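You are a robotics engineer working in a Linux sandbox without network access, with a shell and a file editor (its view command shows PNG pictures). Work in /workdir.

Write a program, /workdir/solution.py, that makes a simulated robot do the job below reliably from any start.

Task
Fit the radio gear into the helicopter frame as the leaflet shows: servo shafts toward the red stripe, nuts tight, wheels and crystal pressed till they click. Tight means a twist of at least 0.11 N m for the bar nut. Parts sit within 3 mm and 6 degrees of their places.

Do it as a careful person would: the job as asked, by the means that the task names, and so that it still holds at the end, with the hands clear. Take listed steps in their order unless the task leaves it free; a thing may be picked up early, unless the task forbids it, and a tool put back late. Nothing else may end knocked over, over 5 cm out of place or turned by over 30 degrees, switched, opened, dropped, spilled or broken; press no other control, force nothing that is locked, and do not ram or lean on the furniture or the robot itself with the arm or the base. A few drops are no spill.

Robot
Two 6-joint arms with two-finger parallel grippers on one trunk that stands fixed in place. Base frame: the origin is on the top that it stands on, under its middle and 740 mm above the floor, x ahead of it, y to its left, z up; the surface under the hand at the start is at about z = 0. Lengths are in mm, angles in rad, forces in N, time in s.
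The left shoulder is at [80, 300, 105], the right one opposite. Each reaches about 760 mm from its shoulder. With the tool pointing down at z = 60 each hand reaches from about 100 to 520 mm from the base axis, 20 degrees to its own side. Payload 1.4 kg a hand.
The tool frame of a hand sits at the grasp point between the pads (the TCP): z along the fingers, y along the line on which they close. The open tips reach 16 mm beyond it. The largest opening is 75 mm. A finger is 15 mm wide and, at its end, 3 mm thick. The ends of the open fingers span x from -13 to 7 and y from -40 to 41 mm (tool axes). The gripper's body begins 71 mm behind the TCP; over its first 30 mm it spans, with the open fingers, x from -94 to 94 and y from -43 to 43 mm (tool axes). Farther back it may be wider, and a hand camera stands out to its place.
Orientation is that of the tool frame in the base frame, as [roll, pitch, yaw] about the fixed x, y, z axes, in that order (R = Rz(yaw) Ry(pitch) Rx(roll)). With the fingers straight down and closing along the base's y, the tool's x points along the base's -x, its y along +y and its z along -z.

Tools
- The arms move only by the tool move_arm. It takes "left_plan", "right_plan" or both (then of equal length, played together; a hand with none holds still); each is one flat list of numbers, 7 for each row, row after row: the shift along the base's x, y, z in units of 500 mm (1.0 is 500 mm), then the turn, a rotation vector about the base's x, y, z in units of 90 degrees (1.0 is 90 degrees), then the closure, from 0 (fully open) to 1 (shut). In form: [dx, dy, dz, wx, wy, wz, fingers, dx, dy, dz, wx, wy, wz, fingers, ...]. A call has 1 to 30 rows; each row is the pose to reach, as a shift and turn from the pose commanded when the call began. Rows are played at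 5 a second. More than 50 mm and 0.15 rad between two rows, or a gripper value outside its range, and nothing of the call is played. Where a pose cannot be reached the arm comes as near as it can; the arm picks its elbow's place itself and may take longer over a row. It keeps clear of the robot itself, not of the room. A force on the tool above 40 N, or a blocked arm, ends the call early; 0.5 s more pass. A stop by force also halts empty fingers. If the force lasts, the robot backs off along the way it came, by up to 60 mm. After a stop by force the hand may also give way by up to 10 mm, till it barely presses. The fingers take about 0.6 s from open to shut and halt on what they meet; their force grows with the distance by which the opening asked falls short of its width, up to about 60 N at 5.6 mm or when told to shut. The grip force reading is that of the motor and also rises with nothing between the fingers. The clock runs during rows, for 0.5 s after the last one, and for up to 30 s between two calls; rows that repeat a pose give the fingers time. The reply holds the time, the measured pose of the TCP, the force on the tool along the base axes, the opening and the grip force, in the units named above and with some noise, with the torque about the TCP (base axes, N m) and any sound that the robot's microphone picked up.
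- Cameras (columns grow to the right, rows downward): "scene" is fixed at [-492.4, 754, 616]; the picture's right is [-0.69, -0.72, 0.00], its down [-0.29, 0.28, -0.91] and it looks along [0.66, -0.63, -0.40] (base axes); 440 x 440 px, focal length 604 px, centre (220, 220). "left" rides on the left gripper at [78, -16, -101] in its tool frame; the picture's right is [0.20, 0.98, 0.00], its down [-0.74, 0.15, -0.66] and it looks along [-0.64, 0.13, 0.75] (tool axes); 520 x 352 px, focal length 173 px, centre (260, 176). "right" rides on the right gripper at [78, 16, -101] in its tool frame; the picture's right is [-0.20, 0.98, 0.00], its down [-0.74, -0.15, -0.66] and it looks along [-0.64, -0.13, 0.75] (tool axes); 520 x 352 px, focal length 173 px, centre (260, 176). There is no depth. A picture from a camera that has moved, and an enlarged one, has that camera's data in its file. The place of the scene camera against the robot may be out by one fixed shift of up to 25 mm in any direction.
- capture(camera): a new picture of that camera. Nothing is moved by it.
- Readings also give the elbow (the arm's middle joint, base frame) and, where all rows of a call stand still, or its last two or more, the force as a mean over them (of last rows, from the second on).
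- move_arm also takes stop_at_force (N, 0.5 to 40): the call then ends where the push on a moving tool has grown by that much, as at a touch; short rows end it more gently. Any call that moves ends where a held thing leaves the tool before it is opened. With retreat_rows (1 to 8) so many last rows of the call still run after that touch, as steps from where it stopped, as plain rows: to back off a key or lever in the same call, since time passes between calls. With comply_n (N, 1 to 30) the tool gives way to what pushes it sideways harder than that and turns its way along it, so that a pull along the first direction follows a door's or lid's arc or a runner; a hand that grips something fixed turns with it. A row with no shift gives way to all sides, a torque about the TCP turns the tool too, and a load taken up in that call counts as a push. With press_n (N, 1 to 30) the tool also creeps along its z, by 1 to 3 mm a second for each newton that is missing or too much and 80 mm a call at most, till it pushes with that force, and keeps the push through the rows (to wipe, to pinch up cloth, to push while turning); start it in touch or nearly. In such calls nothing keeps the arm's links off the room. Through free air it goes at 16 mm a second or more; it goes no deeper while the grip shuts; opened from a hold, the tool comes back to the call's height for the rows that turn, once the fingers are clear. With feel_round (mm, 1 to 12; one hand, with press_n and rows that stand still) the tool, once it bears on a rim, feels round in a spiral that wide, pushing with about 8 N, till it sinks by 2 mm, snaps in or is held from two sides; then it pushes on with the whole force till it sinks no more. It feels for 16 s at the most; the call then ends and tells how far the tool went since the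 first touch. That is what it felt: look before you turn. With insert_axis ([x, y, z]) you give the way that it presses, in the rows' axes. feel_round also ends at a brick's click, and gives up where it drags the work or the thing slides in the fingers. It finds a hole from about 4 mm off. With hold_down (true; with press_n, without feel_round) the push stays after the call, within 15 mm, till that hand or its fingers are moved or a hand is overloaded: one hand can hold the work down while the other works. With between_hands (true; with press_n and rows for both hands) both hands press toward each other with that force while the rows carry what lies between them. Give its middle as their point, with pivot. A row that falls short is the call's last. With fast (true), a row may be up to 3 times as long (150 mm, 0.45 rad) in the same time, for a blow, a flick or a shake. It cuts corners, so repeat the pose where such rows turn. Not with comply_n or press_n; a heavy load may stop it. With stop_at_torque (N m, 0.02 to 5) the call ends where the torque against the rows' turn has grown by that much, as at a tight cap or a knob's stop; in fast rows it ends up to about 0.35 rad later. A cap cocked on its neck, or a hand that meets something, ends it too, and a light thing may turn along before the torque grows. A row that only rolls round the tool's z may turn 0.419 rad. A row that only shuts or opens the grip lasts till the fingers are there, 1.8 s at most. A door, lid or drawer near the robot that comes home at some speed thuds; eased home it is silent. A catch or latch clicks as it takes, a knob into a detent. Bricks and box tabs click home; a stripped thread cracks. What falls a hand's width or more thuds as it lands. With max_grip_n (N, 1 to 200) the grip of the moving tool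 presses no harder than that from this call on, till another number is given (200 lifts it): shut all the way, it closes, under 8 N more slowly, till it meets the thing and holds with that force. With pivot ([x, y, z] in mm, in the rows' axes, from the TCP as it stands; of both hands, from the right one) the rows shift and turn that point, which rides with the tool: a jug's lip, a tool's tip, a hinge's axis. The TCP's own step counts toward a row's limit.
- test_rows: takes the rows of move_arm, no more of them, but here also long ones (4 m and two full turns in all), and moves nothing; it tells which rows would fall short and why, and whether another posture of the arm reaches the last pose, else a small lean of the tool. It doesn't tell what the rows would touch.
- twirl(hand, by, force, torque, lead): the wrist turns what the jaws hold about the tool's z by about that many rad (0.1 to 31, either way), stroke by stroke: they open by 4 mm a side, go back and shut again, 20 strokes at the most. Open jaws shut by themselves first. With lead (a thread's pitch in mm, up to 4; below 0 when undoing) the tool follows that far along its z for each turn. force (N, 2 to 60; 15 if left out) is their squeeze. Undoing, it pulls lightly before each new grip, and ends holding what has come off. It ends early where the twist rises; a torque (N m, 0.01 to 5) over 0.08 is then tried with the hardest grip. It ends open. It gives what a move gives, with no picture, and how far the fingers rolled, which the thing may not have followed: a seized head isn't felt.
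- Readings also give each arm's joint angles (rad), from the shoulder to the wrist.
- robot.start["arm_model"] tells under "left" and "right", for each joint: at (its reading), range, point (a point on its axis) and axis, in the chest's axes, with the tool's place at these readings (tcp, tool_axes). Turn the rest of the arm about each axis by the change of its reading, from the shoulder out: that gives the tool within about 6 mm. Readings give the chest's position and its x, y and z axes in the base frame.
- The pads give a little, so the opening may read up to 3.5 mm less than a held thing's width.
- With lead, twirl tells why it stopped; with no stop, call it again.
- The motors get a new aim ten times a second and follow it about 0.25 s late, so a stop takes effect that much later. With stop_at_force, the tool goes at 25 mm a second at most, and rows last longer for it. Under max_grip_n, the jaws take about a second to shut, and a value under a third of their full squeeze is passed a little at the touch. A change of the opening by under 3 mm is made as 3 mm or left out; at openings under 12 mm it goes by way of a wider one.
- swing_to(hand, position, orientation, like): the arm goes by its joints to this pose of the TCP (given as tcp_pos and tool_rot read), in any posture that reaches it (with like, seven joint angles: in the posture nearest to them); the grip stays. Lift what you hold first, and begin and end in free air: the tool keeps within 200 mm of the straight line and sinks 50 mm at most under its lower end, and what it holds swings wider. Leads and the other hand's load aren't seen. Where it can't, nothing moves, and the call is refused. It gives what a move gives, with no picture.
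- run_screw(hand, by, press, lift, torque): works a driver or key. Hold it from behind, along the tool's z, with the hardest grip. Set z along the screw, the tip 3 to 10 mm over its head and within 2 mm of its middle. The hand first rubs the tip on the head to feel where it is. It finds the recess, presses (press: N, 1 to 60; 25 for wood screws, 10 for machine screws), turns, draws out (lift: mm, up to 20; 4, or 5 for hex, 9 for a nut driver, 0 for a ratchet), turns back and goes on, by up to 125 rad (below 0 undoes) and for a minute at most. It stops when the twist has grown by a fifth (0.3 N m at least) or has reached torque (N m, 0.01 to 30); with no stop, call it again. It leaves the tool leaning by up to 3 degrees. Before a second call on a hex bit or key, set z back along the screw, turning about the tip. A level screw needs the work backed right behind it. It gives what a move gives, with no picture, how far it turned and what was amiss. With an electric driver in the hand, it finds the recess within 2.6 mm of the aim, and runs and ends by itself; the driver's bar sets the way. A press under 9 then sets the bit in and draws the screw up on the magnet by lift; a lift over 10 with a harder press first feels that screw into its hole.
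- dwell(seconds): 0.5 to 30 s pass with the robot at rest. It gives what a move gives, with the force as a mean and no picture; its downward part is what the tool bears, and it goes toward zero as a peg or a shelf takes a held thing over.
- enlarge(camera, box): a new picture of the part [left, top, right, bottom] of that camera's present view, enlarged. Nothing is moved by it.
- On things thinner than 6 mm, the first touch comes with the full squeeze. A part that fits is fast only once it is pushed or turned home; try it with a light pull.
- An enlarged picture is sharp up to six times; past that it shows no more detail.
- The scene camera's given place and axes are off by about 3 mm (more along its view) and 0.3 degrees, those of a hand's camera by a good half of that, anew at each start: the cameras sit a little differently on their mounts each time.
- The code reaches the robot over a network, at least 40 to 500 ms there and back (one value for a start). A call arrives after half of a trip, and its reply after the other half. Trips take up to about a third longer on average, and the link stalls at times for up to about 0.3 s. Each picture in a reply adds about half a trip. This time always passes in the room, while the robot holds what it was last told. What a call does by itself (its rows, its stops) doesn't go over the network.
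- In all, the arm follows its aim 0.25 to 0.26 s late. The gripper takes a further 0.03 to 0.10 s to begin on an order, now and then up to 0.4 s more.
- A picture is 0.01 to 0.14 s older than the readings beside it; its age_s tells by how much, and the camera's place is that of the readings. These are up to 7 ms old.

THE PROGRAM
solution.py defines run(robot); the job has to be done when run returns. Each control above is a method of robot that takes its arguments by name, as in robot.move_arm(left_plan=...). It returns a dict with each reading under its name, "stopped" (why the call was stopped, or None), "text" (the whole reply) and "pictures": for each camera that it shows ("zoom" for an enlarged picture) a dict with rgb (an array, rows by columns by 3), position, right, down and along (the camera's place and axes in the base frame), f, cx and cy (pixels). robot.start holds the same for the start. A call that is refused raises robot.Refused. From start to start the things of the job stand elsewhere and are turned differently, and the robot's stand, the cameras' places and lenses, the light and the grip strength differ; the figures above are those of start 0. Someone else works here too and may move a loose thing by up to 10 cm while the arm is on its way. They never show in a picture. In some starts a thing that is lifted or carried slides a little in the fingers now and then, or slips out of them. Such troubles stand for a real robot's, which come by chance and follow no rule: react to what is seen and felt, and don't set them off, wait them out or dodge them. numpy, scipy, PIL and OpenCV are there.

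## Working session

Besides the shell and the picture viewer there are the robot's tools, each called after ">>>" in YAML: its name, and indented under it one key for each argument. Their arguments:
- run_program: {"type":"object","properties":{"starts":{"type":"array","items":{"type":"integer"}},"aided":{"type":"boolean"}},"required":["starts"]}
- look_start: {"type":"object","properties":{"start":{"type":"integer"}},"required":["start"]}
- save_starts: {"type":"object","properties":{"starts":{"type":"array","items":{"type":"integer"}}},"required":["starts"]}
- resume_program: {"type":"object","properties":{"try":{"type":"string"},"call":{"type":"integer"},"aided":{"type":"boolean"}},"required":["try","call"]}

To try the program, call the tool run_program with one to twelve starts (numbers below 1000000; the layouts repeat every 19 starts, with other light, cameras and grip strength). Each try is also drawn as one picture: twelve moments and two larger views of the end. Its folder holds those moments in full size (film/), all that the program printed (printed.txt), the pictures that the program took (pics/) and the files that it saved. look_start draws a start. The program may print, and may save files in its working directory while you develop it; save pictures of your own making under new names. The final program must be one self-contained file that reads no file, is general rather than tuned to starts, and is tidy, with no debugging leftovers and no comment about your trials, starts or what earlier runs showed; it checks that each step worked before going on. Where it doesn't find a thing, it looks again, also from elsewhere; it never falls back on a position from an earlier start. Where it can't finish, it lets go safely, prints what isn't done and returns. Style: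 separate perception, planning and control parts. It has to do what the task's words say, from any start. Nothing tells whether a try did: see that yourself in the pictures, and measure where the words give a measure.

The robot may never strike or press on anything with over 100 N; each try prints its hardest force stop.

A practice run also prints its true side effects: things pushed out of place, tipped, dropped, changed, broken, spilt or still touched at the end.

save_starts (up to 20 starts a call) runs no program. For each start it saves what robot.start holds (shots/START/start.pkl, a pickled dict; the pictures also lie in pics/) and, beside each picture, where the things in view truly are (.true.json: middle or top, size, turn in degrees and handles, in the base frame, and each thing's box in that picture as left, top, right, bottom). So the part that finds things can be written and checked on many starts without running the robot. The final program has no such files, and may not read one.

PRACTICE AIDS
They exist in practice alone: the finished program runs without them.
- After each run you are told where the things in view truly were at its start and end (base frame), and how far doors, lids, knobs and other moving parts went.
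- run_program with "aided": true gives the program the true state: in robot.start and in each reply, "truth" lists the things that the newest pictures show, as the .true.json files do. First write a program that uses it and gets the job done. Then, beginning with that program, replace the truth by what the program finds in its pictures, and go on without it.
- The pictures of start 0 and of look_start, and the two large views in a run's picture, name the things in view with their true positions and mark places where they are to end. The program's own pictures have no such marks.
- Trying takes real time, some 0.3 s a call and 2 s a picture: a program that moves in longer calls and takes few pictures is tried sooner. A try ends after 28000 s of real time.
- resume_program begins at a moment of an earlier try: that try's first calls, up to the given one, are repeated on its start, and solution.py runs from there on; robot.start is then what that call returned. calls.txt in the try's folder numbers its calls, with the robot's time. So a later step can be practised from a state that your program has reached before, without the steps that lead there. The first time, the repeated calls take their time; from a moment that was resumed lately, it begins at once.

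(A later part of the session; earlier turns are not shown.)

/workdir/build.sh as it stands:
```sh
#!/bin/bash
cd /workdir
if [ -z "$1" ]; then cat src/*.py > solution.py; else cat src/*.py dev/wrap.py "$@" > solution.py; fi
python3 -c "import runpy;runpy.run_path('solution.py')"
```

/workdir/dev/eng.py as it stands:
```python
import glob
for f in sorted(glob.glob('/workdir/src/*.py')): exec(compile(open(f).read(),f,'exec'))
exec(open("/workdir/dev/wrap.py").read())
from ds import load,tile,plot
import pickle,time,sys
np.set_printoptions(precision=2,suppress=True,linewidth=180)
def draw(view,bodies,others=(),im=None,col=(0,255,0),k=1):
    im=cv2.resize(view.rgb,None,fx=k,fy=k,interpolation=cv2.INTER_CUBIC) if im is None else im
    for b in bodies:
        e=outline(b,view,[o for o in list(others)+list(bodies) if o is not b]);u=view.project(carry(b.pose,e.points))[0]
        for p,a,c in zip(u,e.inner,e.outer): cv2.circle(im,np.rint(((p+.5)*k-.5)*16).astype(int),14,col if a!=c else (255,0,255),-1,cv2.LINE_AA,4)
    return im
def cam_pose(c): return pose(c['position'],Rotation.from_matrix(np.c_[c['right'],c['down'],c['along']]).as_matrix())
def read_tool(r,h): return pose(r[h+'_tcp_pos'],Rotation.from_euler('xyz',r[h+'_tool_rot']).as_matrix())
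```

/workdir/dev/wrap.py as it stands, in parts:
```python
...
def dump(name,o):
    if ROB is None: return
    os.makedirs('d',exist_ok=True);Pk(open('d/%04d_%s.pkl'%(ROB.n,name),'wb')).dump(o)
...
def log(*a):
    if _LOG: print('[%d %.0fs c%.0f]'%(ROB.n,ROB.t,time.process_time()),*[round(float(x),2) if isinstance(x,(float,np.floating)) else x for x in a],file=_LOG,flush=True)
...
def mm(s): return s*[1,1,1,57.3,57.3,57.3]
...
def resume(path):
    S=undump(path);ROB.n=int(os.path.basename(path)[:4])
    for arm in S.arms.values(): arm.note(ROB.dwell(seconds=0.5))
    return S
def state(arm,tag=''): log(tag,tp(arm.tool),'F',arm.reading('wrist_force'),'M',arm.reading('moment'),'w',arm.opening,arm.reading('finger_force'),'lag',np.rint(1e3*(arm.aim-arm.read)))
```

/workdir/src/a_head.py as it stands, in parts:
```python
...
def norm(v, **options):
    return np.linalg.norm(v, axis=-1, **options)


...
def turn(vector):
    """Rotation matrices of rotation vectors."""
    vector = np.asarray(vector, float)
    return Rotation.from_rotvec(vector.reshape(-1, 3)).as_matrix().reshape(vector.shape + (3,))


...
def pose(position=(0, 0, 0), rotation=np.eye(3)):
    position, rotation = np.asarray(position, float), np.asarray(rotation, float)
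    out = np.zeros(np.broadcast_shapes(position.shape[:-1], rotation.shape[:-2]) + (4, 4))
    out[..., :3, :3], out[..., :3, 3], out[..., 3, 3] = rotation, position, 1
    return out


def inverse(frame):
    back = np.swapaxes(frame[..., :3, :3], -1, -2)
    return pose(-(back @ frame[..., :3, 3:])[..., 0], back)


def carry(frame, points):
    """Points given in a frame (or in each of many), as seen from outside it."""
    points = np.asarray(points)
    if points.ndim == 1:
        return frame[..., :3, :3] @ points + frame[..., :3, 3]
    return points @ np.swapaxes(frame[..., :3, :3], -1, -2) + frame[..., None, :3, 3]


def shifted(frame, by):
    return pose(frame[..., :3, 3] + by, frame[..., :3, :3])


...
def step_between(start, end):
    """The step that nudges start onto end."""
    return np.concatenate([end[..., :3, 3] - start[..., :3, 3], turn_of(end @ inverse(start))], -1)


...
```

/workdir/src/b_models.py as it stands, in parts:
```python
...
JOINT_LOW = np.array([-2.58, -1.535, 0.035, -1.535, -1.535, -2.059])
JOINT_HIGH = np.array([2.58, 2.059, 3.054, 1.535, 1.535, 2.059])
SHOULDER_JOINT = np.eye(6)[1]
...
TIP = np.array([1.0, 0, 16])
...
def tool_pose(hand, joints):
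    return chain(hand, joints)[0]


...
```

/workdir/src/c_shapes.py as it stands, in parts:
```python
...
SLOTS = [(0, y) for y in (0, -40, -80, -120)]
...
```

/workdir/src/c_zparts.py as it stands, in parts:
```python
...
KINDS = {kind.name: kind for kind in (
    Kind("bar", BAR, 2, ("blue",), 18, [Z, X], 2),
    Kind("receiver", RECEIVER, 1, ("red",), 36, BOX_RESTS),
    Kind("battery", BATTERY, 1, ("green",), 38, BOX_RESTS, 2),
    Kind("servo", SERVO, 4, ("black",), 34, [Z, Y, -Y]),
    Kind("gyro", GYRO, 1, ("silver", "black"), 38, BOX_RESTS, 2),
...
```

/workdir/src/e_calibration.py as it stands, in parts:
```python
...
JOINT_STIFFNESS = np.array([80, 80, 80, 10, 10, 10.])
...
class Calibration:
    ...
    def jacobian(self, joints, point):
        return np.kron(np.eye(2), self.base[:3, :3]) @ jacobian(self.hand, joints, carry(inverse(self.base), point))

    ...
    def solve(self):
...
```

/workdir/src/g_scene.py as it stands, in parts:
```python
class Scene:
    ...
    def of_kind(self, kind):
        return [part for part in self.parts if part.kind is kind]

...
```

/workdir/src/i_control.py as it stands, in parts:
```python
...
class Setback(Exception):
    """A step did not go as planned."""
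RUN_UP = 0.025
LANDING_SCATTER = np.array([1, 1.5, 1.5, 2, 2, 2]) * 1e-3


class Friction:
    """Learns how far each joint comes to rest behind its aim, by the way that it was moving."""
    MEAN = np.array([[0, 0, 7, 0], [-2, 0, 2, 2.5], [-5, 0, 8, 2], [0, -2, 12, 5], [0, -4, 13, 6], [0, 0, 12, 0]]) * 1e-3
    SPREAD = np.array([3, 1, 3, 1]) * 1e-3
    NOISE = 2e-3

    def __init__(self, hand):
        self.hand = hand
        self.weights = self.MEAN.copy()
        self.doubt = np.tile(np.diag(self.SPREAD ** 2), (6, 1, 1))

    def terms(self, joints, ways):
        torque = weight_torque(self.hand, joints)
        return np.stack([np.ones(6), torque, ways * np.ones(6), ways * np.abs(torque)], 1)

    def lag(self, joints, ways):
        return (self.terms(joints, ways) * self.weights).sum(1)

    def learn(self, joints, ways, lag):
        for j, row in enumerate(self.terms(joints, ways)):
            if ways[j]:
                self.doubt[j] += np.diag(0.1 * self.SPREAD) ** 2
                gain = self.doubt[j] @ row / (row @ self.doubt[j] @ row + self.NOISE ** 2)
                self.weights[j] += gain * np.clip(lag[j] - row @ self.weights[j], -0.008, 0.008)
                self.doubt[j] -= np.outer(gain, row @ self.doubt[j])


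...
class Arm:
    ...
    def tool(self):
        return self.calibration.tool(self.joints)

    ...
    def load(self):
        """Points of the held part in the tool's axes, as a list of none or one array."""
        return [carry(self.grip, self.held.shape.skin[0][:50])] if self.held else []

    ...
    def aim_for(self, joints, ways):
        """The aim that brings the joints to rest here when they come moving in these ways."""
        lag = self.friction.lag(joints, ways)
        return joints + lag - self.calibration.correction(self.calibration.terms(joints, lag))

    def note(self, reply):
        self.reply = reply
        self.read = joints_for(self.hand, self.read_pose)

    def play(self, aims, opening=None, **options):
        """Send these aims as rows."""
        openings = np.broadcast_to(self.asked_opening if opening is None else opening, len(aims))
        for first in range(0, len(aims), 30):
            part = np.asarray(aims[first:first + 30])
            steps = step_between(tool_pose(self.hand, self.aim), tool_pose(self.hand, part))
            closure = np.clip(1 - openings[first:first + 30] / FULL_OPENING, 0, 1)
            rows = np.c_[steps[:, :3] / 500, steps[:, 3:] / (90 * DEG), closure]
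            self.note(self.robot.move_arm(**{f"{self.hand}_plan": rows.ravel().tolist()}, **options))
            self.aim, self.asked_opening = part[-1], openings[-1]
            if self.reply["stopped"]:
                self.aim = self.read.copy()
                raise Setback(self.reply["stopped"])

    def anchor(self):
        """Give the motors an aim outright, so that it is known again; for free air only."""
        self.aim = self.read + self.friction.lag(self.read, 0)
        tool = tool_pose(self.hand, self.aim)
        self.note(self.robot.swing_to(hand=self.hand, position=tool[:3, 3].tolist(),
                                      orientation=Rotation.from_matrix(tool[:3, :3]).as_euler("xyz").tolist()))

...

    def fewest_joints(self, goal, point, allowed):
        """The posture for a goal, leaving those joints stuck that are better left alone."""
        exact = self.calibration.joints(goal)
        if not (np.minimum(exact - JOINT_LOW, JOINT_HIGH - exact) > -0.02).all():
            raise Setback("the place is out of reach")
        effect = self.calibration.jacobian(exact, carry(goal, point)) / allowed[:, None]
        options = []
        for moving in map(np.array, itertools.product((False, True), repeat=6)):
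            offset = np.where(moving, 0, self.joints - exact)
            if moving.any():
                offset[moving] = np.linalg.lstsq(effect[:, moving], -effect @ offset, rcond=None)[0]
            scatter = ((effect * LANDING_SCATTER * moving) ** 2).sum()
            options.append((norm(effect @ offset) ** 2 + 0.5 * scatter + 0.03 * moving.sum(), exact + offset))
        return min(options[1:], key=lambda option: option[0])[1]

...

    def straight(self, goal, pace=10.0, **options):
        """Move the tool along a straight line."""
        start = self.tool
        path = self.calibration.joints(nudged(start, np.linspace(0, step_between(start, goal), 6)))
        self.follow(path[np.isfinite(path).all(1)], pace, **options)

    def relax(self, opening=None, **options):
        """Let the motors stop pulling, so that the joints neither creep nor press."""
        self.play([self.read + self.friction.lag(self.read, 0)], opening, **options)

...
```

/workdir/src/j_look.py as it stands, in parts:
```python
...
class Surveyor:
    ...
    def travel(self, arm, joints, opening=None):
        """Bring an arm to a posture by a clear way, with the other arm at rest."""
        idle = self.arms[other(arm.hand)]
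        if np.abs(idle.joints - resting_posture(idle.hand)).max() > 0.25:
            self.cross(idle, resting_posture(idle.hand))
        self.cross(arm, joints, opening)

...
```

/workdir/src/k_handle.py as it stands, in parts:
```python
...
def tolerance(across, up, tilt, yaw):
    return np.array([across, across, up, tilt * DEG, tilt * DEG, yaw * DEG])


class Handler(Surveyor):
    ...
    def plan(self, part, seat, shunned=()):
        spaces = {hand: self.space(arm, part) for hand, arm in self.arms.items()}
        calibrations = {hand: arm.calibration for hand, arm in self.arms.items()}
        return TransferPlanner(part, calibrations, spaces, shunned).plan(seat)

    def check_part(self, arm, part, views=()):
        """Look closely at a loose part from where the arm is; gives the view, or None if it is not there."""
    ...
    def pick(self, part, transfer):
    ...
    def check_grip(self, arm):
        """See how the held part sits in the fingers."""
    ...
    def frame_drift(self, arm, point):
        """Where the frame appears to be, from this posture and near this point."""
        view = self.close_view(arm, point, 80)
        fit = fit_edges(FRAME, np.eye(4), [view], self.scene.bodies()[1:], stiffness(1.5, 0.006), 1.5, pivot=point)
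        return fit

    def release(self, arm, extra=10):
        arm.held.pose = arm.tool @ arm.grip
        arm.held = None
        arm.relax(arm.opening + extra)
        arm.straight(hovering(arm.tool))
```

>>> run_program:
  starts: [0,2,9,16,21]

```text
start 0: the program ran to its end; ended at 277 s after 143 calls; force stops 0; side effects: none; picture: runs/016_start0/film.png
truly, at the start (base frame, mm): servo middle [410.0, -132.0, 34.0], turned -90.0 degrees; servo middle [437.0, -197.0, 34.0], turned -63.0 degrees; servo middle [309.0, -137.0, 34.0], turned -57.0 degrees; servo middle [320.0, -192.0, 34.0], turned -90.0 degrees; clamp bar middle [255.0, 63.0, 20.0], turned -90.0 degrees; clamp bar middle [163.0, 70.0, 20.0], turned 92.0 degrees; flight battery middle [235.0, 282.0, 27.0], turned -23.0 degrees; silver gyro middle [410.0, 278.0, 29.0], turned -90.0 degrees; red receiver middle [301.0, 262.0, 23.0], turned 167.0 degrees; bar nut middle [255.0, -57.0, 18.0], turned -90.0 degrees; bar nut middle [201.0, -104.0, 18.0], turned 119.0 degrees; servo wheel middle [250.0, -112.0, 17.0], turned -90.0 degrees; servo wheel middle [250.0, -167.0, 17.0], turned -90.0 degrees; servo wheel middle [148.0, -126.0, 5.0], turned 153.0 degrees; servo wheel middle [105.0, -38.0, 5.0], turned 30.0 degrees; receiver crystal middle [376.0, 237.0, 15.0], turned -108.0 degrees
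truly, at the end (base frame, mm): servo middle [410.0, -132.0, 34.0], turned -90.0 degrees; servo middle [437.0, -197.0, 34.0], turned -63.0 degrees; servo middle [309.0, -137.0, 34.0], turned -57.0 degrees; servo middle [320.0, -192.0, 34.0], turned -90.0 degrees; clamp bar middle [255.0, 63.0, 20.0], turned -90.0 degrees; clamp bar middle [163.0, 70.0, 20.0], turned 92.0 degrees; flight battery middle [235.0, 282.0, 27.0], turned -23.0 degrees; silver gyro middle [410.0, 278.0, 29.0], turned -90.0 degrees; red receiver middle [301.0, 262.0, 23.0], turned 167.0 degrees; bar nut middle [255.0, -57.0, 18.0], turned -90.0 degrees; bar nut middle [201.0, -104.0, 18.0], turned 119.0 degrees; servo wheel middle [250.0, -112.0, 17.0], turned -90.0 degrees; servo wheel middle [250.0, -167.0, 17.0], turned -90.0 degrees; servo wheel middle [148.0, -126.0, 5.0], turned 153.0 degrees; servo wheel middle [105.0, -38.0, 5.0], turned 30.0 degrees; receiver crystal middle [376.0, 237.0, 15.0], turned -108.0 degrees

start 2: the program ran to its end; ended at 193 s after 143 calls; force stops 0; side effects: none; picture: runs/016_start2/film.png
truly, at the start (base frame, mm): servo middle [477.0, -147.0, 34.0], turned 86.0 degrees; servo middle [301.0, -55.0, 34.0], turned 167.0 degrees; servo middle [370.0, -132.0, 34.0], turned -90.0 degrees; servo middle [292.0, -250.0, 10.0], turned 121.0 degrees; clamp bar middle [305.0, 63.0, 20.0], turned -90.0 degrees; clamp bar middle [177.0, 118.0, 8.0], turned -101.0 degrees; flight battery middle [226.0, 319.0, 27.0], turned 30.0 degrees; silver gyro middle [473.0, 266.0, 29.0], turned -155.0 degrees; red receiver middle [339.0, 212.0, 23.0], turned 2.0 degrees; bar nut middle [344.0, -38.0, 18.0], turned -101.0 degrees; bar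 nut middle [277.0, 166.0, 18.0], turned -70.0 degrees; servo wheel middle [300.0, -167.0, 17.0], turned -90.0 degrees; receiver crystal middle [334.0, 134.0, 15.0], turned 35.0 degrees; orange t-shirt middle [307.0, -376.0, 37.0], its own corners (two of the hem, then the upper outer ends) [[327.0, -431.0, 3.0], [290.0, -377.0, 1.0], [324.0, -284.0, 1.0], [357.0, -355.0, 1.0]], the middle of its top edge [324.0, -337.0, 53.0], 17% lying open; red tape gun middle [324.0, 459.0, 29.0], turned 2.0 degrees; helicopter frame middle [430.0, 68.0, 45.0], turned -90.0 degrees
truly, at the end (base frame, mm): servo middle [477.0, -147.0, 34.0], turned 86.0 degrees; servo middle [301.0, -55.0, 34.0], turned 167.0 degrees; servo middle [370.0, -132.0, 34.0], turned -90.0 degrees; servo middle [292.0, -250.0, 10.0], turned 121.0 degrees; clamp bar middle [305.0, 63.0, 20.0], turned -90.0 degrees; clamp bar middle [177.0, 118.0, 8.0], turned -101.0 degrees; flight battery middle [226.0, 319.0, 27.0], turned 30.0 degrees; silver gyro middle [473.0, 266.0, 29.0], turned -155.0 degrees; red receiver middle [339.0, 212.0, 23.0], turned 2.0 degrees; bar nut middle [344.0, -38.0, 18.0], turned -101.0 degrees; bar nut middle [277.0, 166.0, 18.0], turned -70.0 degrees; servo wheel middle [300.0, -112.0, 17.0], turned -90.0 degrees; servo wheel middle [300.0, -167.0, 17.0], turned -90.0 degrees; receiver crystal middle [334.0, 134.0, 15.0], turned 35.0 degrees; red tape gun middle [324.0, 459.0, 29.0], turned 2.0 degrees; radio board middle [360.0, 68.0, 9.0], turned -90.0 degrees
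truly, parts that move: brown carton right wall turns from 90 (shut) to 0 (open) degrees: 2 at the start, 2 to 2 on the way, 2 at the end

start 9: the program ran to its end; ended at 260 s after 143 calls; force stops 0; side effects: none; picture: runs/016_start9/film.png
truly, at the start (base frame, mm): servo middle [460.0, -132.0, 34.0], turned -90.0 degrees; servo middle [448.0, -218.0, 34.0], turned 42.0 degrees; servo middle [370.0, -132.0, 34.0], turned -90.0 degrees; servo middle [374.0, -253.0, 10.0], turned -62.0 degrees; clamp bar middle [305.0, 63.0, 20.0], turned -90.0 degrees; clamp bar middle [206.0, 92.0, 19.0], turned 138.0 degrees; flight battery middle [212.0, 344.0, 27.0], turned -38.0 degrees; silver gyro middle [489.0, 275.0, 29.0], turned 0.0 degrees; red receiver middle [352.0, 262.0, 23.0], turned -150.0 degrees; bar nut middle [305.0, -57.0, 18.0], turned -90.0 degrees; servo wheel middle [300.0, -112.0, 17.0], turned -90.0 degrees; servo wheel middle [288.0, -227.0, 10.0], turned 165.0 degrees; servo wheel middle [152.0, 8.0, 5.0], turned 84.0 degrees; servo wheel middle [205.0, -50.0, 11.0], turned 90.0 degrees; receiver crystal middle [418.0, -102.0, 15.0], turned 156.0 degrees; orange t-shirt middle [307.0, -376.0, 37.0], its own corners (two of the hem, then the upper outer ends) [[327.0, -431.0, 3.0], [290.0, -377.0, 1.0], [325.0, -284.0, 1.0], [357.0, -355.0, 1.0]], the middle of its top edge [324.0, -337.0, 53.0], 17% lying open
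truly, at the end (base frame, mm): servo middle [460.0, -132.0, 34.0], turned -90.0 degrees; servo middle [448.0, -218.0, 34.0], turned 42.0 degrees; servo middle [370.0, -132.0, 34.0], turned -90.0 degrees; servo middle [374.0, -253.0, 10.0], turned -62.0 degrees; clamp bar middle [305.0, 63.0, 20.0], turned -90.0 degrees; clamp bar middle [206.0, 92.0, 19.0], turned 138.0 degrees; flight battery middle [212.0, 344.0, 27.0], turned -38.0 degrees; silver gyro middle [489.0, 275.0, 29.0], turned 0.0 degrees; red receiver middle [352.0, 262.0, 23.0], turned -150.0 degrees; bar nut middle [305.0, -57.0, 18.0], turned -90.0 degrees; servo wheel middle [300.0, -112.0, 17.0], turned -90.0 degrees; servo wheel middle [288.0, -227.0, 10.0], turned 165.0 degrees; servo wheel middle [152.0, 8.0, 5.0], turned 84.0 degrees; servo wheel middle [205.0, -50.0, 11.0], turned 90.0 degrees; receiver crystal middle [418.0, -102.0, 15.0], turned 156.0 degrees; red tape gun middle [324.0, 459.0, 29.0], turned 2.0 degrees

start 16: the program ran to its end; ended at 193 s after 143 calls; force stops 0; side effects: none; picture: runs/016_start16/film.png
truly, at the start (base frame, mm): servo middle [460.0, -32.0, 34.0], turned -90.0 degrees; servo middle [413.0, -108.0, 34.0], turned -16.0 degrees; servo middle [370.0, -32.0, 34.0], turned -90.0 degrees; servo middle [357.0, -120.0, 34.0], turned 1.0 degrees; clamp bar middle [305.0, 163.0, 20.0], turned -90.0 degrees; flight battery middle [280.0, 373.0, 27.0], turned -90.0 degrees; silver gyro middle [476.0, 358.0, 29.0], turned -59.0 degrees; red receiver middle [400.0, 361.0, 23.0], turned 163.0 degrees; bar nut middle [344.0, 61.0, 18.0], turned 76.0 degrees; bar nut middle [217.0, -9.0, 18.0], turned 17.0 degrees; servo wheel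 middle [142.0, 62.0, 5.0], turned -131.0 degrees; servo wheel middle [179.0, -101.0, 5.0], turned -167.0 degrees; receiver crystal middle [356.0, 349.0, 15.0], turned 142.0 degrees; orange t-shirt middle [307.0, -276.0, 37.0], its own corners (two of the hem, then the upper outer ends) [[327.0, -331.0, 3.0], [290.0, -277.0, 1.0], [325.0, -184.0, 1.0], [357.0, -255.0, 1.0]], the middle of its top edge [324.0, -237.0, 53.0], 17% lying open; helicopter frame middle [430.0, 168.0, 45.0], turned -90.0 degrees; radio board middle [360.0, 168.0, 9.0], turned -90.0 degrees
truly, at the end (base frame, mm): servo middle [460.0, -32.0, 34.0], turned -90.0 degrees; servo middle [413.0, -108.0, 34.0], turned -16.0 degrees; servo middle [370.0, -32.0, 34.0], turned -90.0 degrees; servo middle [357.0, -120.0, 34.0], turned 1.0 degrees; clamp bar middle [305.0, 163.0, 20.0], turned -90.0 degrees; clamp bar middle [189.0, 169.0, 17.0], turned 142.0 degrees; flight battery middle [280.0, 373.0, 27.0], turned -90.0 degrees; silver gyro middle [476.0, 358.0, 29.0], turned -59.0 degrees; red receiver middle [400.0, 361.0, 23.0], turned 163.0 degrees; bar nut middle [344.0, 61.0, 18.0], turned 76.0 degrees; bar nut middle [217.0, -9.0, 18.0], turned 17.0 degrees; servo wheel middle [300.0, -12.0, 17.0], turned -90.0 degrees; servo wheel middle [293.0, -128.0, 7.0], turned 91.0 degrees; servo wheel middle [142.0, 62.0, 5.0], turned -131.0 degrees; servo wheel middle [179.0, -101.0, 5.0], turned -167.0 degrees; receiver crystal middle [356.0, 349.0, 15.0], turned 142.0 degrees

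start 21: the program ran to its end; ended at 203 s after 143 calls; force stops 0; side effects: none; picture: runs/016_start21/film.png
truly, at the start (base frame, mm): servo middle [477.0, -147.0, 34.0], turned 86.0 degrees; servo middle [301.0, -55.0, 34.0], turned 167.0 degrees; servo middle [370.0, -132.0, 34.0], turned -90.0 degrees; servo middle [292.0, -250.0, 10.0], turned 121.0 degrees; clamp bar middle [305.0, 63.0, 20.0], turned -90.0 degrees; clamp bar middle [177.0, 118.0, 8.0], turned -101.0 degrees; flight battery middle [226.0, 319.0, 27.0], turned 30.0 degrees; silver gyro middle [473.0, 266.0, 29.0], turned -155.0 degrees; red receiver middle [339.0, 212.0, 23.0], turned 2.0 degrees; bar nut middle [344.0, -38.0, 18.0], turned -101.0 degrees; bar nut middle [277.0, 166.0, 18.0], turned -70.0 degrees; servo wheel middle [300.0, -167.0, 17.0], turned -90.0 degrees; servo wheel middle [93.0, -138.0, 5.0], turned 21.0 degrees; receiver crystal middle [334.0, 134.0, 15.0], turned 35.0 degrees; orange t-shirt middle [307.0, -376.0, 37.0], its own corners (two of the hem, then the upper outer ends) [[327.0, -431.0, 3.0], [290.0, -377.0, 1.0], [324.0, -284.0, 1.0], [357.0, -355.0, 1.0]], the middle of its top edge [324.0, -337.0, 53.0], 17% lying open; red tape gun middle [324.0, 459.0, 29.0], turned 2.0 degrees
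truly, at the end (base frame, mm): servo middle [477.0, -147.0, 34.0], turned 86.0 degrees; servo middle [301.0, -55.0, 34.0], turned 167.0 degrees; servo middle [370.0, -132.0, 34.0], turned -90.0 degrees; servo middle [292.0, -250.0, 10.0], turned 121.0 degrees; clamp bar middle [305.0, 63.0, 20.0], turned -90.0 degrees; clamp bar middle [177.0, 118.0, 8.0], turned -101.0 degrees; flight battery middle [226.0, 319.0, 27.0], turned 30.0 degrees; silver gyro middle [473.0, 266.0, 29.0], turned -155.0 degrees; red receiver middle [339.0, 212.0, 23.0], turned 2.0 degrees; bar nut middle [344.0, -38.0, 18.0], turned -101.0 degrees; bar nut middle [277.0, 166.0, 18.0], turned -70.0 degrees; servo wheel middle [300.0, -112.0, 17.0], turned -90.0 degrees; servo wheel middle [300.0, -167.0, 17.0], turned -90.0 degrees; receiver crystal middle [334.0, 134.0, 15.0], turned 35.0 degrees; red tape gun middle [324.0, 459.0, 29.0], turned 2.0 degrees; radio board middle [360.0, 68.0, 9.0], turned -90.0 degrees
```

```bash
cd /workdir; cat > dev/x4.py <<'E'
import pickle,glob,numpy as np
np.set_printoptions(precision=1,suppress=True,linewidth=200)
for f in sorted(glob.glob('/workdir/runs/016_*/rep.pkl')):
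    L=pickle.load(open(f,'rb'));print(f)
    for b in range(0,len(L),16):
        B=L[b:b+16];lag=np.array([e[2]-e[3] for e in B])*1e3;q=np.array([e[3] for e in B])*1e3
        print(' slow',lag[0].round(),'creep/s',((q[1]-q[0])/12.5*100).round(),'max',np.abs(lag[2:10]).max(0).round(),'jump',np.abs(np.diff(q[1:10],axis=0)).max(0).round())
        if 'start0' in f or 'start9' in f: print('    run',*lag[10:].round().astype(int))
E
python3 dev/x4.py
```

```text
/workdir/runs/016_start0/rep.pkl
 slow [ 10.  15. -15.  20.  21.  11.] creep/s [ 19.  10. -20.  10.   5.   8.] max [12. 19. 11. 12. 22. 16.] jump [ 6.  7. 14. 16. 12.  8.]
    run [  5  20 -21  22  14  10] [  8  19 -11  11  16  13] [  8  19 -10  11  17  12] [  8  19 -18  25  14  13] [  7  21 -16  16  12  12] [  8  22 -25  22  15   9]
 slow [ -5. -29.  23. -26. -15. -14.] creep/s [-15. -19.  18.  -9.  -4.  -3.] max [ 7. 37. 19. 21. 16. 14.] jump [ 4.  8. 12. 16. 11. 10.]
    run [  0 -28  17 -17 -10 -10] [ -2 -35  11 -13 -10 -13] [ -2 -36  23 -23 -11 -10] [ -5 -36  32 -30 -12 -13] [ -5 -37  23 -21 -12 -11] [ -4 -36  16 -17  -9 -10]
 slow [  9.  14. -17.  14.  14.  16.] creep/s [ 15.  15. -45.  14.   2.   5.] max [10. 18. 20. 19. 21. 19.] jump [ 6.  9.  6.  9. 11. 14.]
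    run [  8  16 -22  15  15  13] [  7  15 -22  16  13  15] [  9  14 -17  11  17  16] [  8  16 -21  14  13   7] [  9  16 -21  14  16  15] [  8  16 -22  16  13  12]
 slow [ -6. -26.  16. -16. -14. -12.] creep/s [-14. -32.  51. -16.  -1.  -4.] max [ 7. 26. 18. 20. 15. 13.] jump [6. 8. 9. 9. 7. 8.]
    run [ -4 -23  14 -14 -13 -11] [ -4 -25  16 -14 -13 -10] [ -7 -21  12 -12 -16 -15] [ -6 -19   8 -10 -15 -10] [ -5 -24  17 -15 -11  -7] [ -7 -22  11 -12 -14 -10]
/workdir/runs/016_start16/rep.pkl
 slow [ 8. 10. -6.  9. 13. 14.] creep/s [17. -4. -2.  2.  7.  2.] max [10. 33. 27. 22. 18. 17.] jump [ 5.  2.  3.  6. 12.  6.]
 slow [ -7. -22.  19. -23. -13. -12.] creep/s [-14. -16.  20.  -9.  -2.  -7.] max [10. 34. 19. 21. 15. 16.] jump [ 2.  5. 13.  8.  6.  5.]
 slow [  5.  13. -19.  11.   8.  12.] creep/s [ 10.   7. -42.  12.   2.   3.] max [10. 22. 25. 17. 17. 21.] jump [ 5. 11.  9.  8. 11. 10.]
 slow [-10. -26.  19. -18. -14. -15.] creep/s [-21. -24.  30.  -3.  -5. -17.] max [10. 24. 18. 19. 18. 21.] jump [ 6.  7.  7.  7.  9. 11.]
/workdir/runs/016_start2/rep.pkl
 slow [  8.  14. -20.  21.  15.  17.] creep/s [17. -4. -9.  5. 10.  9.] max [12. 24. 26. 25. 22. 18.] jump [ 3.  8. 21. 12.  6.  7.]
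 slow [ -3. -25.  15. -16. -12. -14.] creep/s [-10.   3. -22.  16.  -4.  -3.] max [ 7. 37. 20. 21. 20. 17.] jump [ 4.  6. 19. 13. 11.  8.]
 slow [  8.  17. -22.  17.  13.  16.] creep/s [ 10.   8. -23.  -6.   3.  -0.] max [11. 21. 23. 22. 19. 20.] jump [ 5. 10.  7.  8.  9.  8.]
 slow [ -5. -20.   9. -10. -16. -13.] creep/s [ -8. -15.  31. -15.  -2.  -1.] max [ 8. 28. 18. 18. 19. 19.] jump [ 6. 13. 14. 11.  9.  9.]
/workdir/runs/016_start21/rep.pkl
 slow [  8.  14. -24.  21.  16.  18.] creep/s [ 18. -10.  -5.  37.   6.  63.] max [ 9. 30. 29. 23. 20. 15.] jump [ 6.  5. 18. 14. 14.  7.]
 slow [ -7. -24.  20. -22. -18. -15.] creep/s [-22. -26.  84. -72. -43. -51.] max [ 8. 34. 15. 19. 18. 14.] jump [ 6. 12. 19. 16. 10.  9.]
 slow [  8.  22. -27.  19.  14.  15.] creep/s [ 12.  15. -41.   4.   4.   3.] max [11. 23. 24. 21. 20. 20.] jump [ 8. 11.  7. 10. 11. 14.]
 slow [ -6. -19.  10. -11. -15. -14.] creep/s [-19. -19.  23.  -3.  -7.  -9.] max [ 8. 27. 16. 18. 17. 16.] jump [ 8. 12.  9.  9.  9. 10.]
/workdir/runs/016_start9/rep.pkl
 slow [  8.  20. -30.  24.  17.  16.] creep/s [  22.   19. -178.  126.   59.   76.] max [ 8. 30. 22. 24. 16. 16.] jump [ 3. 10.  3. 10.  8.  8.]
    run [  4  15 -11  12  11  11] [  7  16 -12  11  15  11] [  7  23 -22  21  13  12] [  8  24 -23  19  14  12] [  8  24 -25  22  15  10] [  8  22 -12  17  12  11]
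 slow [ -5. -23.  14. -18.  -6.  -7.] creep/s [-14.  10. -30.  22.  -4.  -6.] max [10. 36. 21. 24. 15. 18.] jump [ 3.  9. 26. 17. 13. 10.]
    run [ -6 -33  19 -25 -13 -17] [ -4 -33  20 -22 -10 -12] [ -5 -35  19 -22  -8 -12] [ -7 -34  17 -19  -9 -12] [ -8 -33  15 -19 -14 -17] [ -8 -35  13 -21 -13 -13]
 slow [  7.  18. -24.  19.  13.   9.] creep/s [ 11.  10. -36.   3.   5.   3.] max [ 9. 20. 23. 17. 16. 11.] jump [ 6.  7.  5.  6. 11.  7.]
    run [  4  19 -22  15  12  12] [  5  17 -24  18  11  12] [  6  13 -18  14  12   9] [  7  14 -18  16  12  12] [  3  13 -16  12   8   9] [  5  15 -19  15  11  10]
 slow [ -9. -19.  11. -14. -12. -11.] creep/s [-17. -18.  32. -11.  -2.  -3.] max [ 9. 24. 15. 19. 14. 15.] jump [ 5.  9.  8. 11.  7.  7.]
    run [ -7 -15   9 -11 -13 -10] [ -8 -20  12 -12 -13 -11] [-10 -20  14 -13 -16 -18] [ -6 -17   7 -10 -11 -13] [ -8 -23  15 -17 -10 -11] [ -8 -21  13 -14 -13 -12]
```

```bash
cd /workdir/dev; cat > x5.py <<'E'
from eng import *
np.set_printoptions(precision=2)
R={};C=[]
for f in sorted(glob.glob('/workdir/runs/016_*/rep.pkl')):
    L=pickle.load(open(f,'rb'))
    for b in range(0,len(L),16):
        B=L[b:b+16];T=tool_pose('right',[e[3] for e in B]);A=tool_pose('right',[e[2] for e in B]);d=mm(step_between(A,T))
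        R.setdefault(b,[]).append(d[10:]-d[10:].mean(0));C.append((b,d[1]-d[0]))
        if 'start9' in f and b<32: print(np.c_[mm(step_between(A[0],A)),mm(step_between(T[0],T))])
for b in R: print(b,np.std(R[b],axis=(0,1))*1.1, 'by n',np.mean(R[b],0)[:,:3].T.round(1).tolist())
for b in R: print(b,*[c[1][:3].round(1) for c in C if c[0]==b])
E
python3 x5.py
```

```text
[[ 0.    0.    0.    0.    0.    0.    0.    0.    0.    0.    0.    0.  ]
 [ 0.    0.    0.    0.    0.    0.   -0.32  0.39  4.7   0.08 -0.34 -0.51]
 [-0.24  0.24 -0.62 -0.16  0.05 -0.14 -0.49  0.65  4.74  0.1  -0.36 -0.54]
 [-0.49  0.47 -1.25 -0.33  0.11 -0.28 -0.49  0.87  4.74  0.1  -0.36 -0.53]
 [-0.73  0.71 -1.87 -0.49  0.16 -0.41 -0.52  1.24  3.58 -0.16 -0.39 -0.61]
 [-0.98  0.94 -2.49 -0.65  0.21 -0.55 -0.62  1.47  3.61 -0.15 -0.4  -0.6 ]
 [-1.23  1.17 -3.11 -0.82  0.26 -0.69  0.05  1.15  3.88 -0.3  -0.62 -1.15]
 [-1.48  1.4  -3.73 -0.98  0.3  -0.83 -0.76  2.45  3.82 -0.28 -0.63 -1.11]
 [-1.73  1.63 -4.34 -1.15  0.35 -0.96 -1.96  1.39 -0.55 -1.16 -0.03 -1.13]
 [-1.98  1.86 -4.96 -1.31  0.4  -1.1  -1.94  1.62 -0.4  -1.15 -0.06 -1.12]
 [ 0.    0.    0.    0.    0.    0.   -0.34  1.14  2.78 -0.08 -0.27 -0.2 ]
 [ 0.    0.    0.    0.    0.    0.   -0.41  0.4   2.88  0.02 -0.08 -0.22]
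 [ 0.    0.    0.    0.    0.    0.    0.15  0.33  3.53  0.19 -0.43 -0.24]
 [ 0.    0.    0.    0.    0.    0.   -0.08 -0.33  3.36  0.14 -0.3  -0.24]
 [ 0.    0.    0.    0.    0.    0.    0.09 -0.09  3.26  0.27 -0.32 -0.34]
 [ 0.    0.    0.    0.    0.    0.    1.04  0.2   5.65  0.31 -0.67 -0.36]]
[[ 0.    0.    0.    0.    0.    0.    0.    0.    0.    0.    0.    0.  ]
 [ 0.    0.    0.    0.    0.    0.    0.49 -0.61  0.35 -0.    0.03 -0.05]
 [ 0.24 -0.24  0.62  0.16 -0.05  0.14  0.6  -0.71  0.46  0.01  0.02 -0.06]
 [ 0.48 -0.48  1.25  0.33 -0.11  0.28  0.56 -1.18 -3.76 -0.13  0.16 -0.08]
 [ 0.72 -0.72  1.88  0.49 -0.17  0.42  0.57 -1.28 -3.64 -0.12  0.15 -0.08]
 [ 0.96 -0.96  2.5   0.65 -0.22  0.56  1.12 -0.11 -1.48  0.61  0.07  0.48]
 [ 1.2  -1.21  3.13  0.81 -0.28  0.7   1.12 -0.32 -1.38  0.61  0.07  0.47]
 [ 1.44 -1.45  3.76  0.97 -0.34  0.84  1.33 -0.33 -1.18  0.61  0.07  0.47]
 [ 1.67 -1.7   4.39  1.13 -0.41  0.98  1.45 -0.43 -1.04  0.63  0.05  0.46]
 [ 1.9  -1.95  5.02  1.29 -0.47  1.12  1.46 -0.13  0.01  0.89 -0.22  1.09]
 [ 0.    0.    0.    0.    0.    0.   -0.21 -0.21 -3.02 -0.46  0.33 -0.62]
 [ 0.    0.    0.    0.    0.    0.    0.74 -0.15 -3.07 -0.34  0.28 -0.35]
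 [ 0.    0.    0.    0.    0.    0.    0.13  0.4  -3.89 -0.35  0.44 -0.27]
 [ 0.    0.    0.    0.    0.    0.    0.1   1.05 -4.11 -0.3   0.36 -0.22]
 [ 0.    0.    0.    0.    0.    0.   -0.3   0.77 -3.99 -0.45  0.27 -0.49]
 [ 0.    0.    0.    0.    0.    0.   -0.78  0.34 -5.84 -0.72  0.55 -0.3 ]]
0 [0.6  0.63 1.16 0.15 0.14 0.13] by n [[-0.2, -0.5, 0.1, 0.1, 0.2, 0.4], [0.6, 0.5, -0.3, -0.3, -0.3, -0.3], [-1.0, -0.1, 0.0, 0.2, 0.5, 0.4]]
16 [0.58 0.54 1.36 0.15 0.13 0.13] by n [[0.2, 0.6, -0.1, -0.4, -0.1, -0.2], [-0.5, -0.2, -0.2, -0.0, 0.6, 0.4], [0.3, -0.3, -0.1, 0.9, -0.5, -0.4]]
32 [0.38 0.25 0.33 0.11 0.12 0.13] by n [[-0.0, -0.1, 0.1, 0.0, 0.0, -0.0], [0.2, -0.1, 0.2, -0.0, -0.1, -0.1], [-0.1, -0.3, 0.1, 0.3, 0.1, 0.0]]
48 [0.31 0.37 0.32 0.08 0.12 0.13] by n [[0.2, 0.3, -0.2, -0.0, -0.1, -0.1], [-0.2, -0.2, 0.0, 0.0, 0.2, 0.2], [0.4, -0.1, 0.1, -0.1, -0.1, -0.1]]
0 [-0.5  0.9  0.1] [-0.6  0.7  0.3] [-0.5  0.7  0.6] [-1.5  0.4  0.5] [-0.3  0.4  4.7]
16 [ 0.4 -0.8  0.5] [ 0.4 -0.8  0.3] [ 0.3 -0.5  0.5] [ 0.6 -0.4 -1.2] [ 0.5 -0.6  0.3]
32 [0.3 0.9 0.9] [0.4 0.7 1.1] [0.5 0.7 0.4] [0.6 0.9 0.8] [0.5 0.8 0.8]
48 [-0.5 -1.  -0.4] [-0.3 -1.1 -0.1] [-0.2 -0.5 -0.4] [-0.1 -0.9 -0. ] [-0.1 -0.9 -0.3]
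```

```bash
cd /workdir; python3 - <<'E'
p='/workdir/src/i_control.py';s=open(p).read()
a=s.index('    def fewest_joints');b=s.index('    def straight')
s=s[:a]+'''    def posture_for(self, tool):
        joints = self.calibration.joints(tool)
        if not (np.minimum(joints - JOINT_LOW, JOINT_HIGH - joints) > -0.02).all():
            raise Setback("the place is out of reach")
        return joints

    def glide(self, target, pace=10.0):
        """Bring the joints exactly to a nearby posture.

        A stuck joint cannot make a small step, so it backs off first and takes a run-up.
        The joints that have far to go set off when those have landed, and the shoulder comes down last.
        """
        start = self.joints
        rows = []
        if target[1] - start[1] < RUN_UP and self.tool[2, 3] - self.calibration.tool(target)[2, 3] < 12:
            start[1] = target[1] - 1.5 * RUN_UP
            rows.append(self.aim_for(start, -SHOULDER_JOINT))
        far = np.abs(target - start) > 0.8 * RUN_UP
        ways = np.where(far, np.sign(target - start), LANDING_WAYS)
        end = self.aim_for(target, ways)
        waiting = self.aim_for(start, -SHOULDER_JOINT * len(rows))
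        back = np.where(far, waiting, self.aim_for(target - ways * RUN_UP, -ways))
        ready = np.where(far, self.aim_for(start, ways), end)
        step = step_between(*tool_pose(self.hand, [start, target]))
        count = int(max(norm(step[:3]) / pace, norm(step[3:]) / 0.07)) + 4
        self.play([*rows, back, *np.linspace(back, ready, 5), *np.linspace(ready, end, count)[1:], end], comply_n=30)
        self.friction.learn(self.read, ways, self.aim - self.read)

    def reach(self, goal, allowed, point=TIP, tries=4):
        """Bring the tool to a goal in free air, to within the allowed shift and turn."""
        for _ in range(tries):
            if (np.abs(self.miss(goal, point)) < allowed).all():
                return True
            self.glide(self.posture_for(goal))
        return (np.abs(self.miss(goal, point)) < allowed).all()

    def creep(self, shift, point):
        """Ease a point of the tool sideways, by pulling on the joints too gently to break them loose."""
        pull = 0.8 * (self.friction.lag(self.read, 1) - self.friction.lag(self.read, 0)) * CREEPERS
        motion = self.calibration.jacobian(self.joints, carry(self.tool, point))[:3]
        times = np.linalg.solve(motion @ np.vstack([pull / CREEP_TIME, SHOULDER_JOINT]).T, shift)[:2]
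        longest = max(np.abs(times).max(), 2.0)
        self.play([self.read + self.friction.lag(self.read, 0) + times / longest @ pull], comply_n=30)
        self.note(self.robot.dwell(seconds=min(longest, 25) - 1))
        self.relax()

    def stroke(self, depth):
        """Lower the tool by the shoulder alone, so that the other joints keep their places."""
        start = self.joints
        end = start + self.shoulder_turn(depth)
        rows = np.linspace(self.aim_for(start, np.sign(end - start)), self.aim_for(end, np.sign(end - start)), 4)
        self.play(rows, comply_n=30)

    def shoulder_turn(self, depth):
        return SHOULDER_JOINT * -depth / self.calibration.jacobian(self.joints, self.tool[:3, 3])[2, 1]

    def effort(self, force, point):
        """What must be added to the aim for a force (N) at a point of the tool."""
        return force @ self.calibration.jacobian(self.joints, carry(self.tool, point))[:3] / 1000 / JOINT_STIFFNESS

'''+s[b:]
s=s.replace('''LANDING_SCATTER = np.array([1, 1.5, 1.5, 2, 2, 2]) * 1e-3
''','''LANDING_WAYS = np.array([1, 1, -1, 1, 1, 1])
CREEPERS = np.array([[1, 0, 0, 0, 0, 0], [0, 0, 1, 1, 0, 0]])
CREEP_TIME = np.array([42, 110, 55, 140, 350, 260.])
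''')
s=s.replace("[[0, 0, 7, 0], [-2, 0, 2, 2.5], [-5, 0, 8, 2],","[[0, 0, 6.5, 0], [0, -0.55, 3, 2.2], [0, -0.55, 5, 2.2],\n                    ")
s=s.replace("self.play([self.read + self.friction.lag(self.read, 0)], opening, **options)","self.play([self.aim_for(self.joints, 0)], opening, comply_n=30, **options)")
s=s.replace('''        """Send these aims as rows."""
''','''        """Send these aims as rows, with more rows between those that lie too far apart."""
        aims = np.vstack([self.aim, aims])
        steps = step_between(tool_pose(self.hand, aims[:-1]), tool_pose(self.hand, aims[1:]))
        counts = np.maximum(norm(steps[:, :3]) / 46, norm(steps[:, 3:]) / 0.14).astype(int) + 2
        aims = np.vstack([np.linspace(a, b, count)[1:] for a, b, count in zip(aims, aims[1:], counts)])
''')
open(p,'w').write(s)
p='/workdir/src/k_handle.py';s=open(p).read()
s=s.replace('''    def release(''','''    def align(self, arm, entry, allowed, gap=4.0):
        """Bring the held part over a pose, so that a stroke of the shoulder takes it there."""
        for _ in range(12):
            self.check_grip(arm)
            drift = self.frame_drift(arm, entry[:3, 3]).pose
            goal, point = drift @ entry @ inverse(arm.grip), arm.grip[:3, 3]
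            height = -arm.miss(goal, point)[2]
            there = arm.calibration.tool(arm.joints + arm.shoulder_turn(height))
            miss = step_between(there @ pose(point), goal @ pose(point))
            log('align',height,mm(miss),'drift',mm(step_between(entry,drift@entry)))
            fine = np.abs(miss) < allowed
            if fine.all() and height < 2 * gap:
                return goal
            if fine[2:].all() and norm(miss[:2]) < 1.5 and 0.8 < height < 2 * gap:
                arm.creep(miss[:3], point)
            else:
                arm.glide(arm.posture_for(goal) - arm.shoulder_turn(gap))
                arm.relax()
        raise Setback("the part could not be lined up")

    def release(''')
open(p,'w').write(s)
E
cat > dev/m3.py <<'E'
@harness
def run(robot):
    S=resume('/workdir/runs/014_start0/d/0096_state.pkl')
    for a in S.arms.values(): a.friction=Friction(a.hand)
    for part,(x,y),off in zip(S.scene.of_kind(KINDS['servo']),SLOTS,(0,0,1.2)):
        seat=pose((x,y,28.5));tr=S.plan(part,seat);arm=S.pick(part,tr);state(arm)
        entry=shifted(seat,23.5*Z+off*Y)
        S.travel(arm,arm.calibration.joints(shifted(entry,22*Z)@inverse(arm.grip)));state(arm,'arr');arm.anchor();state(arm,'anch')
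        goal=S.align(arm,entry,tolerance(0.2,1.2,1,0.5));pt=arm.grip[:3,3]
        arm.stroke(-arm.miss(goal,pt)[2]+5);state(arm);log('miss',mm(arm.miss(goal,pt)))
        for k in range(2):
            arm.straight(shifted(goal,-(14+10*k)*Z),3,comply_n=30);state(arm);log('miss',mm(arm.miss(goal,pt)))
        S.check_grip(arm)
        S.release(arm);part.seat=seat;S.check_part(arm,part)
        f=S.frame_drift(arm,entry[:3,3]);log('drift',mm(step_between(entry,f.pose@entry)),f.support,f.count)
        dump('state',S)
E
./build.sh dev/m3.py
```

```text
(no output)
```

>>> resume_program:
  try: "014_start0"
  call: 96

```text
start 0: the program ran to its end; ended at 464 s after 110 calls; force stops 0; side effects: radio servo1 is still touched; picture: runs/017_start0/film.png
truly, at the start (base frame, mm): servo middle [410.0, -132.0, 34.0], turned -90.0 degrees; servo middle [437.0, -197.0, 34.0], turned -63.0 degrees; servo middle [309.0, -137.0, 34.0], turned -57.0 degrees; servo middle [320.0, -192.0, 34.0], turned -90.0 degrees; clamp bar middle [255.0, 63.0, 20.0], turned -90.0 degrees; clamp bar middle [163.0, 70.0, 20.0], turned 92.0 degrees; flight battery middle [235.0, 282.0, 27.0], turned -23.0 degrees; silver gyro middle [410.0, 278.0, 29.0], turned -90.0 degrees; red receiver middle [301.0, 262.0, 23.0], turned 167.0 degrees; bar nut middle [255.0, -57.0, 18.0], turned -90.0 degrees; bar nut middle [201.0, -104.0, 18.0], turned 119.0 degrees; servo wheel middle [250.0, -112.0, 17.0], turned -90.0 degrees; servo wheel middle [250.0, -167.0, 17.0], turned -90.0 degrees; servo wheel middle [148.0, -126.0, 5.0], turned 153.0 degrees; servo wheel middle [105.0, -38.0, 5.0], turned 30.0 degrees; receiver crystal middle [376.0, 237.0, 15.0], turned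 -108.0 degrees
truly, at the end (base frame, mm): servo middle [410.0, -132.0, 34.0], turned -90.0 degrees; servo middle [377.0, 28.0, 78.0], turned -90.0 degrees; servo middle [383.0, 68.0, 62.0], turned -90.0 degrees; servo middle [320.0, -192.0, 34.0], turned -90.0 degrees; clamp bar middle [255.0, 63.0, 20.0], turned -90.0 degrees; clamp bar middle [163.0, 70.0, 20.0], turned 92.0 degrees; flight battery middle [235.0, 282.0, 27.0], turned -23.0 degrees; silver gyro middle [410.0, 278.0, 29.0], turned -90.0 degrees; red receiver middle [301.0, 262.0, 23.0], turned 167.0 degrees; bar nut middle [201.0, -104.0, 18.0], turned 119.0 degrees; servo wheel middle [250.0, -112.0, 17.0], turned -90.0 degrees; servo wheel middle [250.0, -167.0, 17.0], turned -90.0 degrees; servo wheel middle [148.0, -126.0, 5.0], turned 153.0 degrees; servo wheel middle [105.0, -38.0, 5.0], turned 30.0 degrees; receiver crystal middle [376.0, 237.0, 15.0], turned -108.0 degrees; helicopter frame middle [380.0, 68.0, 45.0], turned -90.0 degrees
n run
    try: main(ROB)
         ~~~~^^^^^
  File "solution.py", line 2116, in run
    goal=S.align(arm,entry,tolerance(0.2,1.2,1,0.5));pt=arm.grip[:3,3]
  File "solution.py", line 2019, in align
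    raise Setback("the part could not be lined up")
<run_path>.Setback: the part could not be lined up
```

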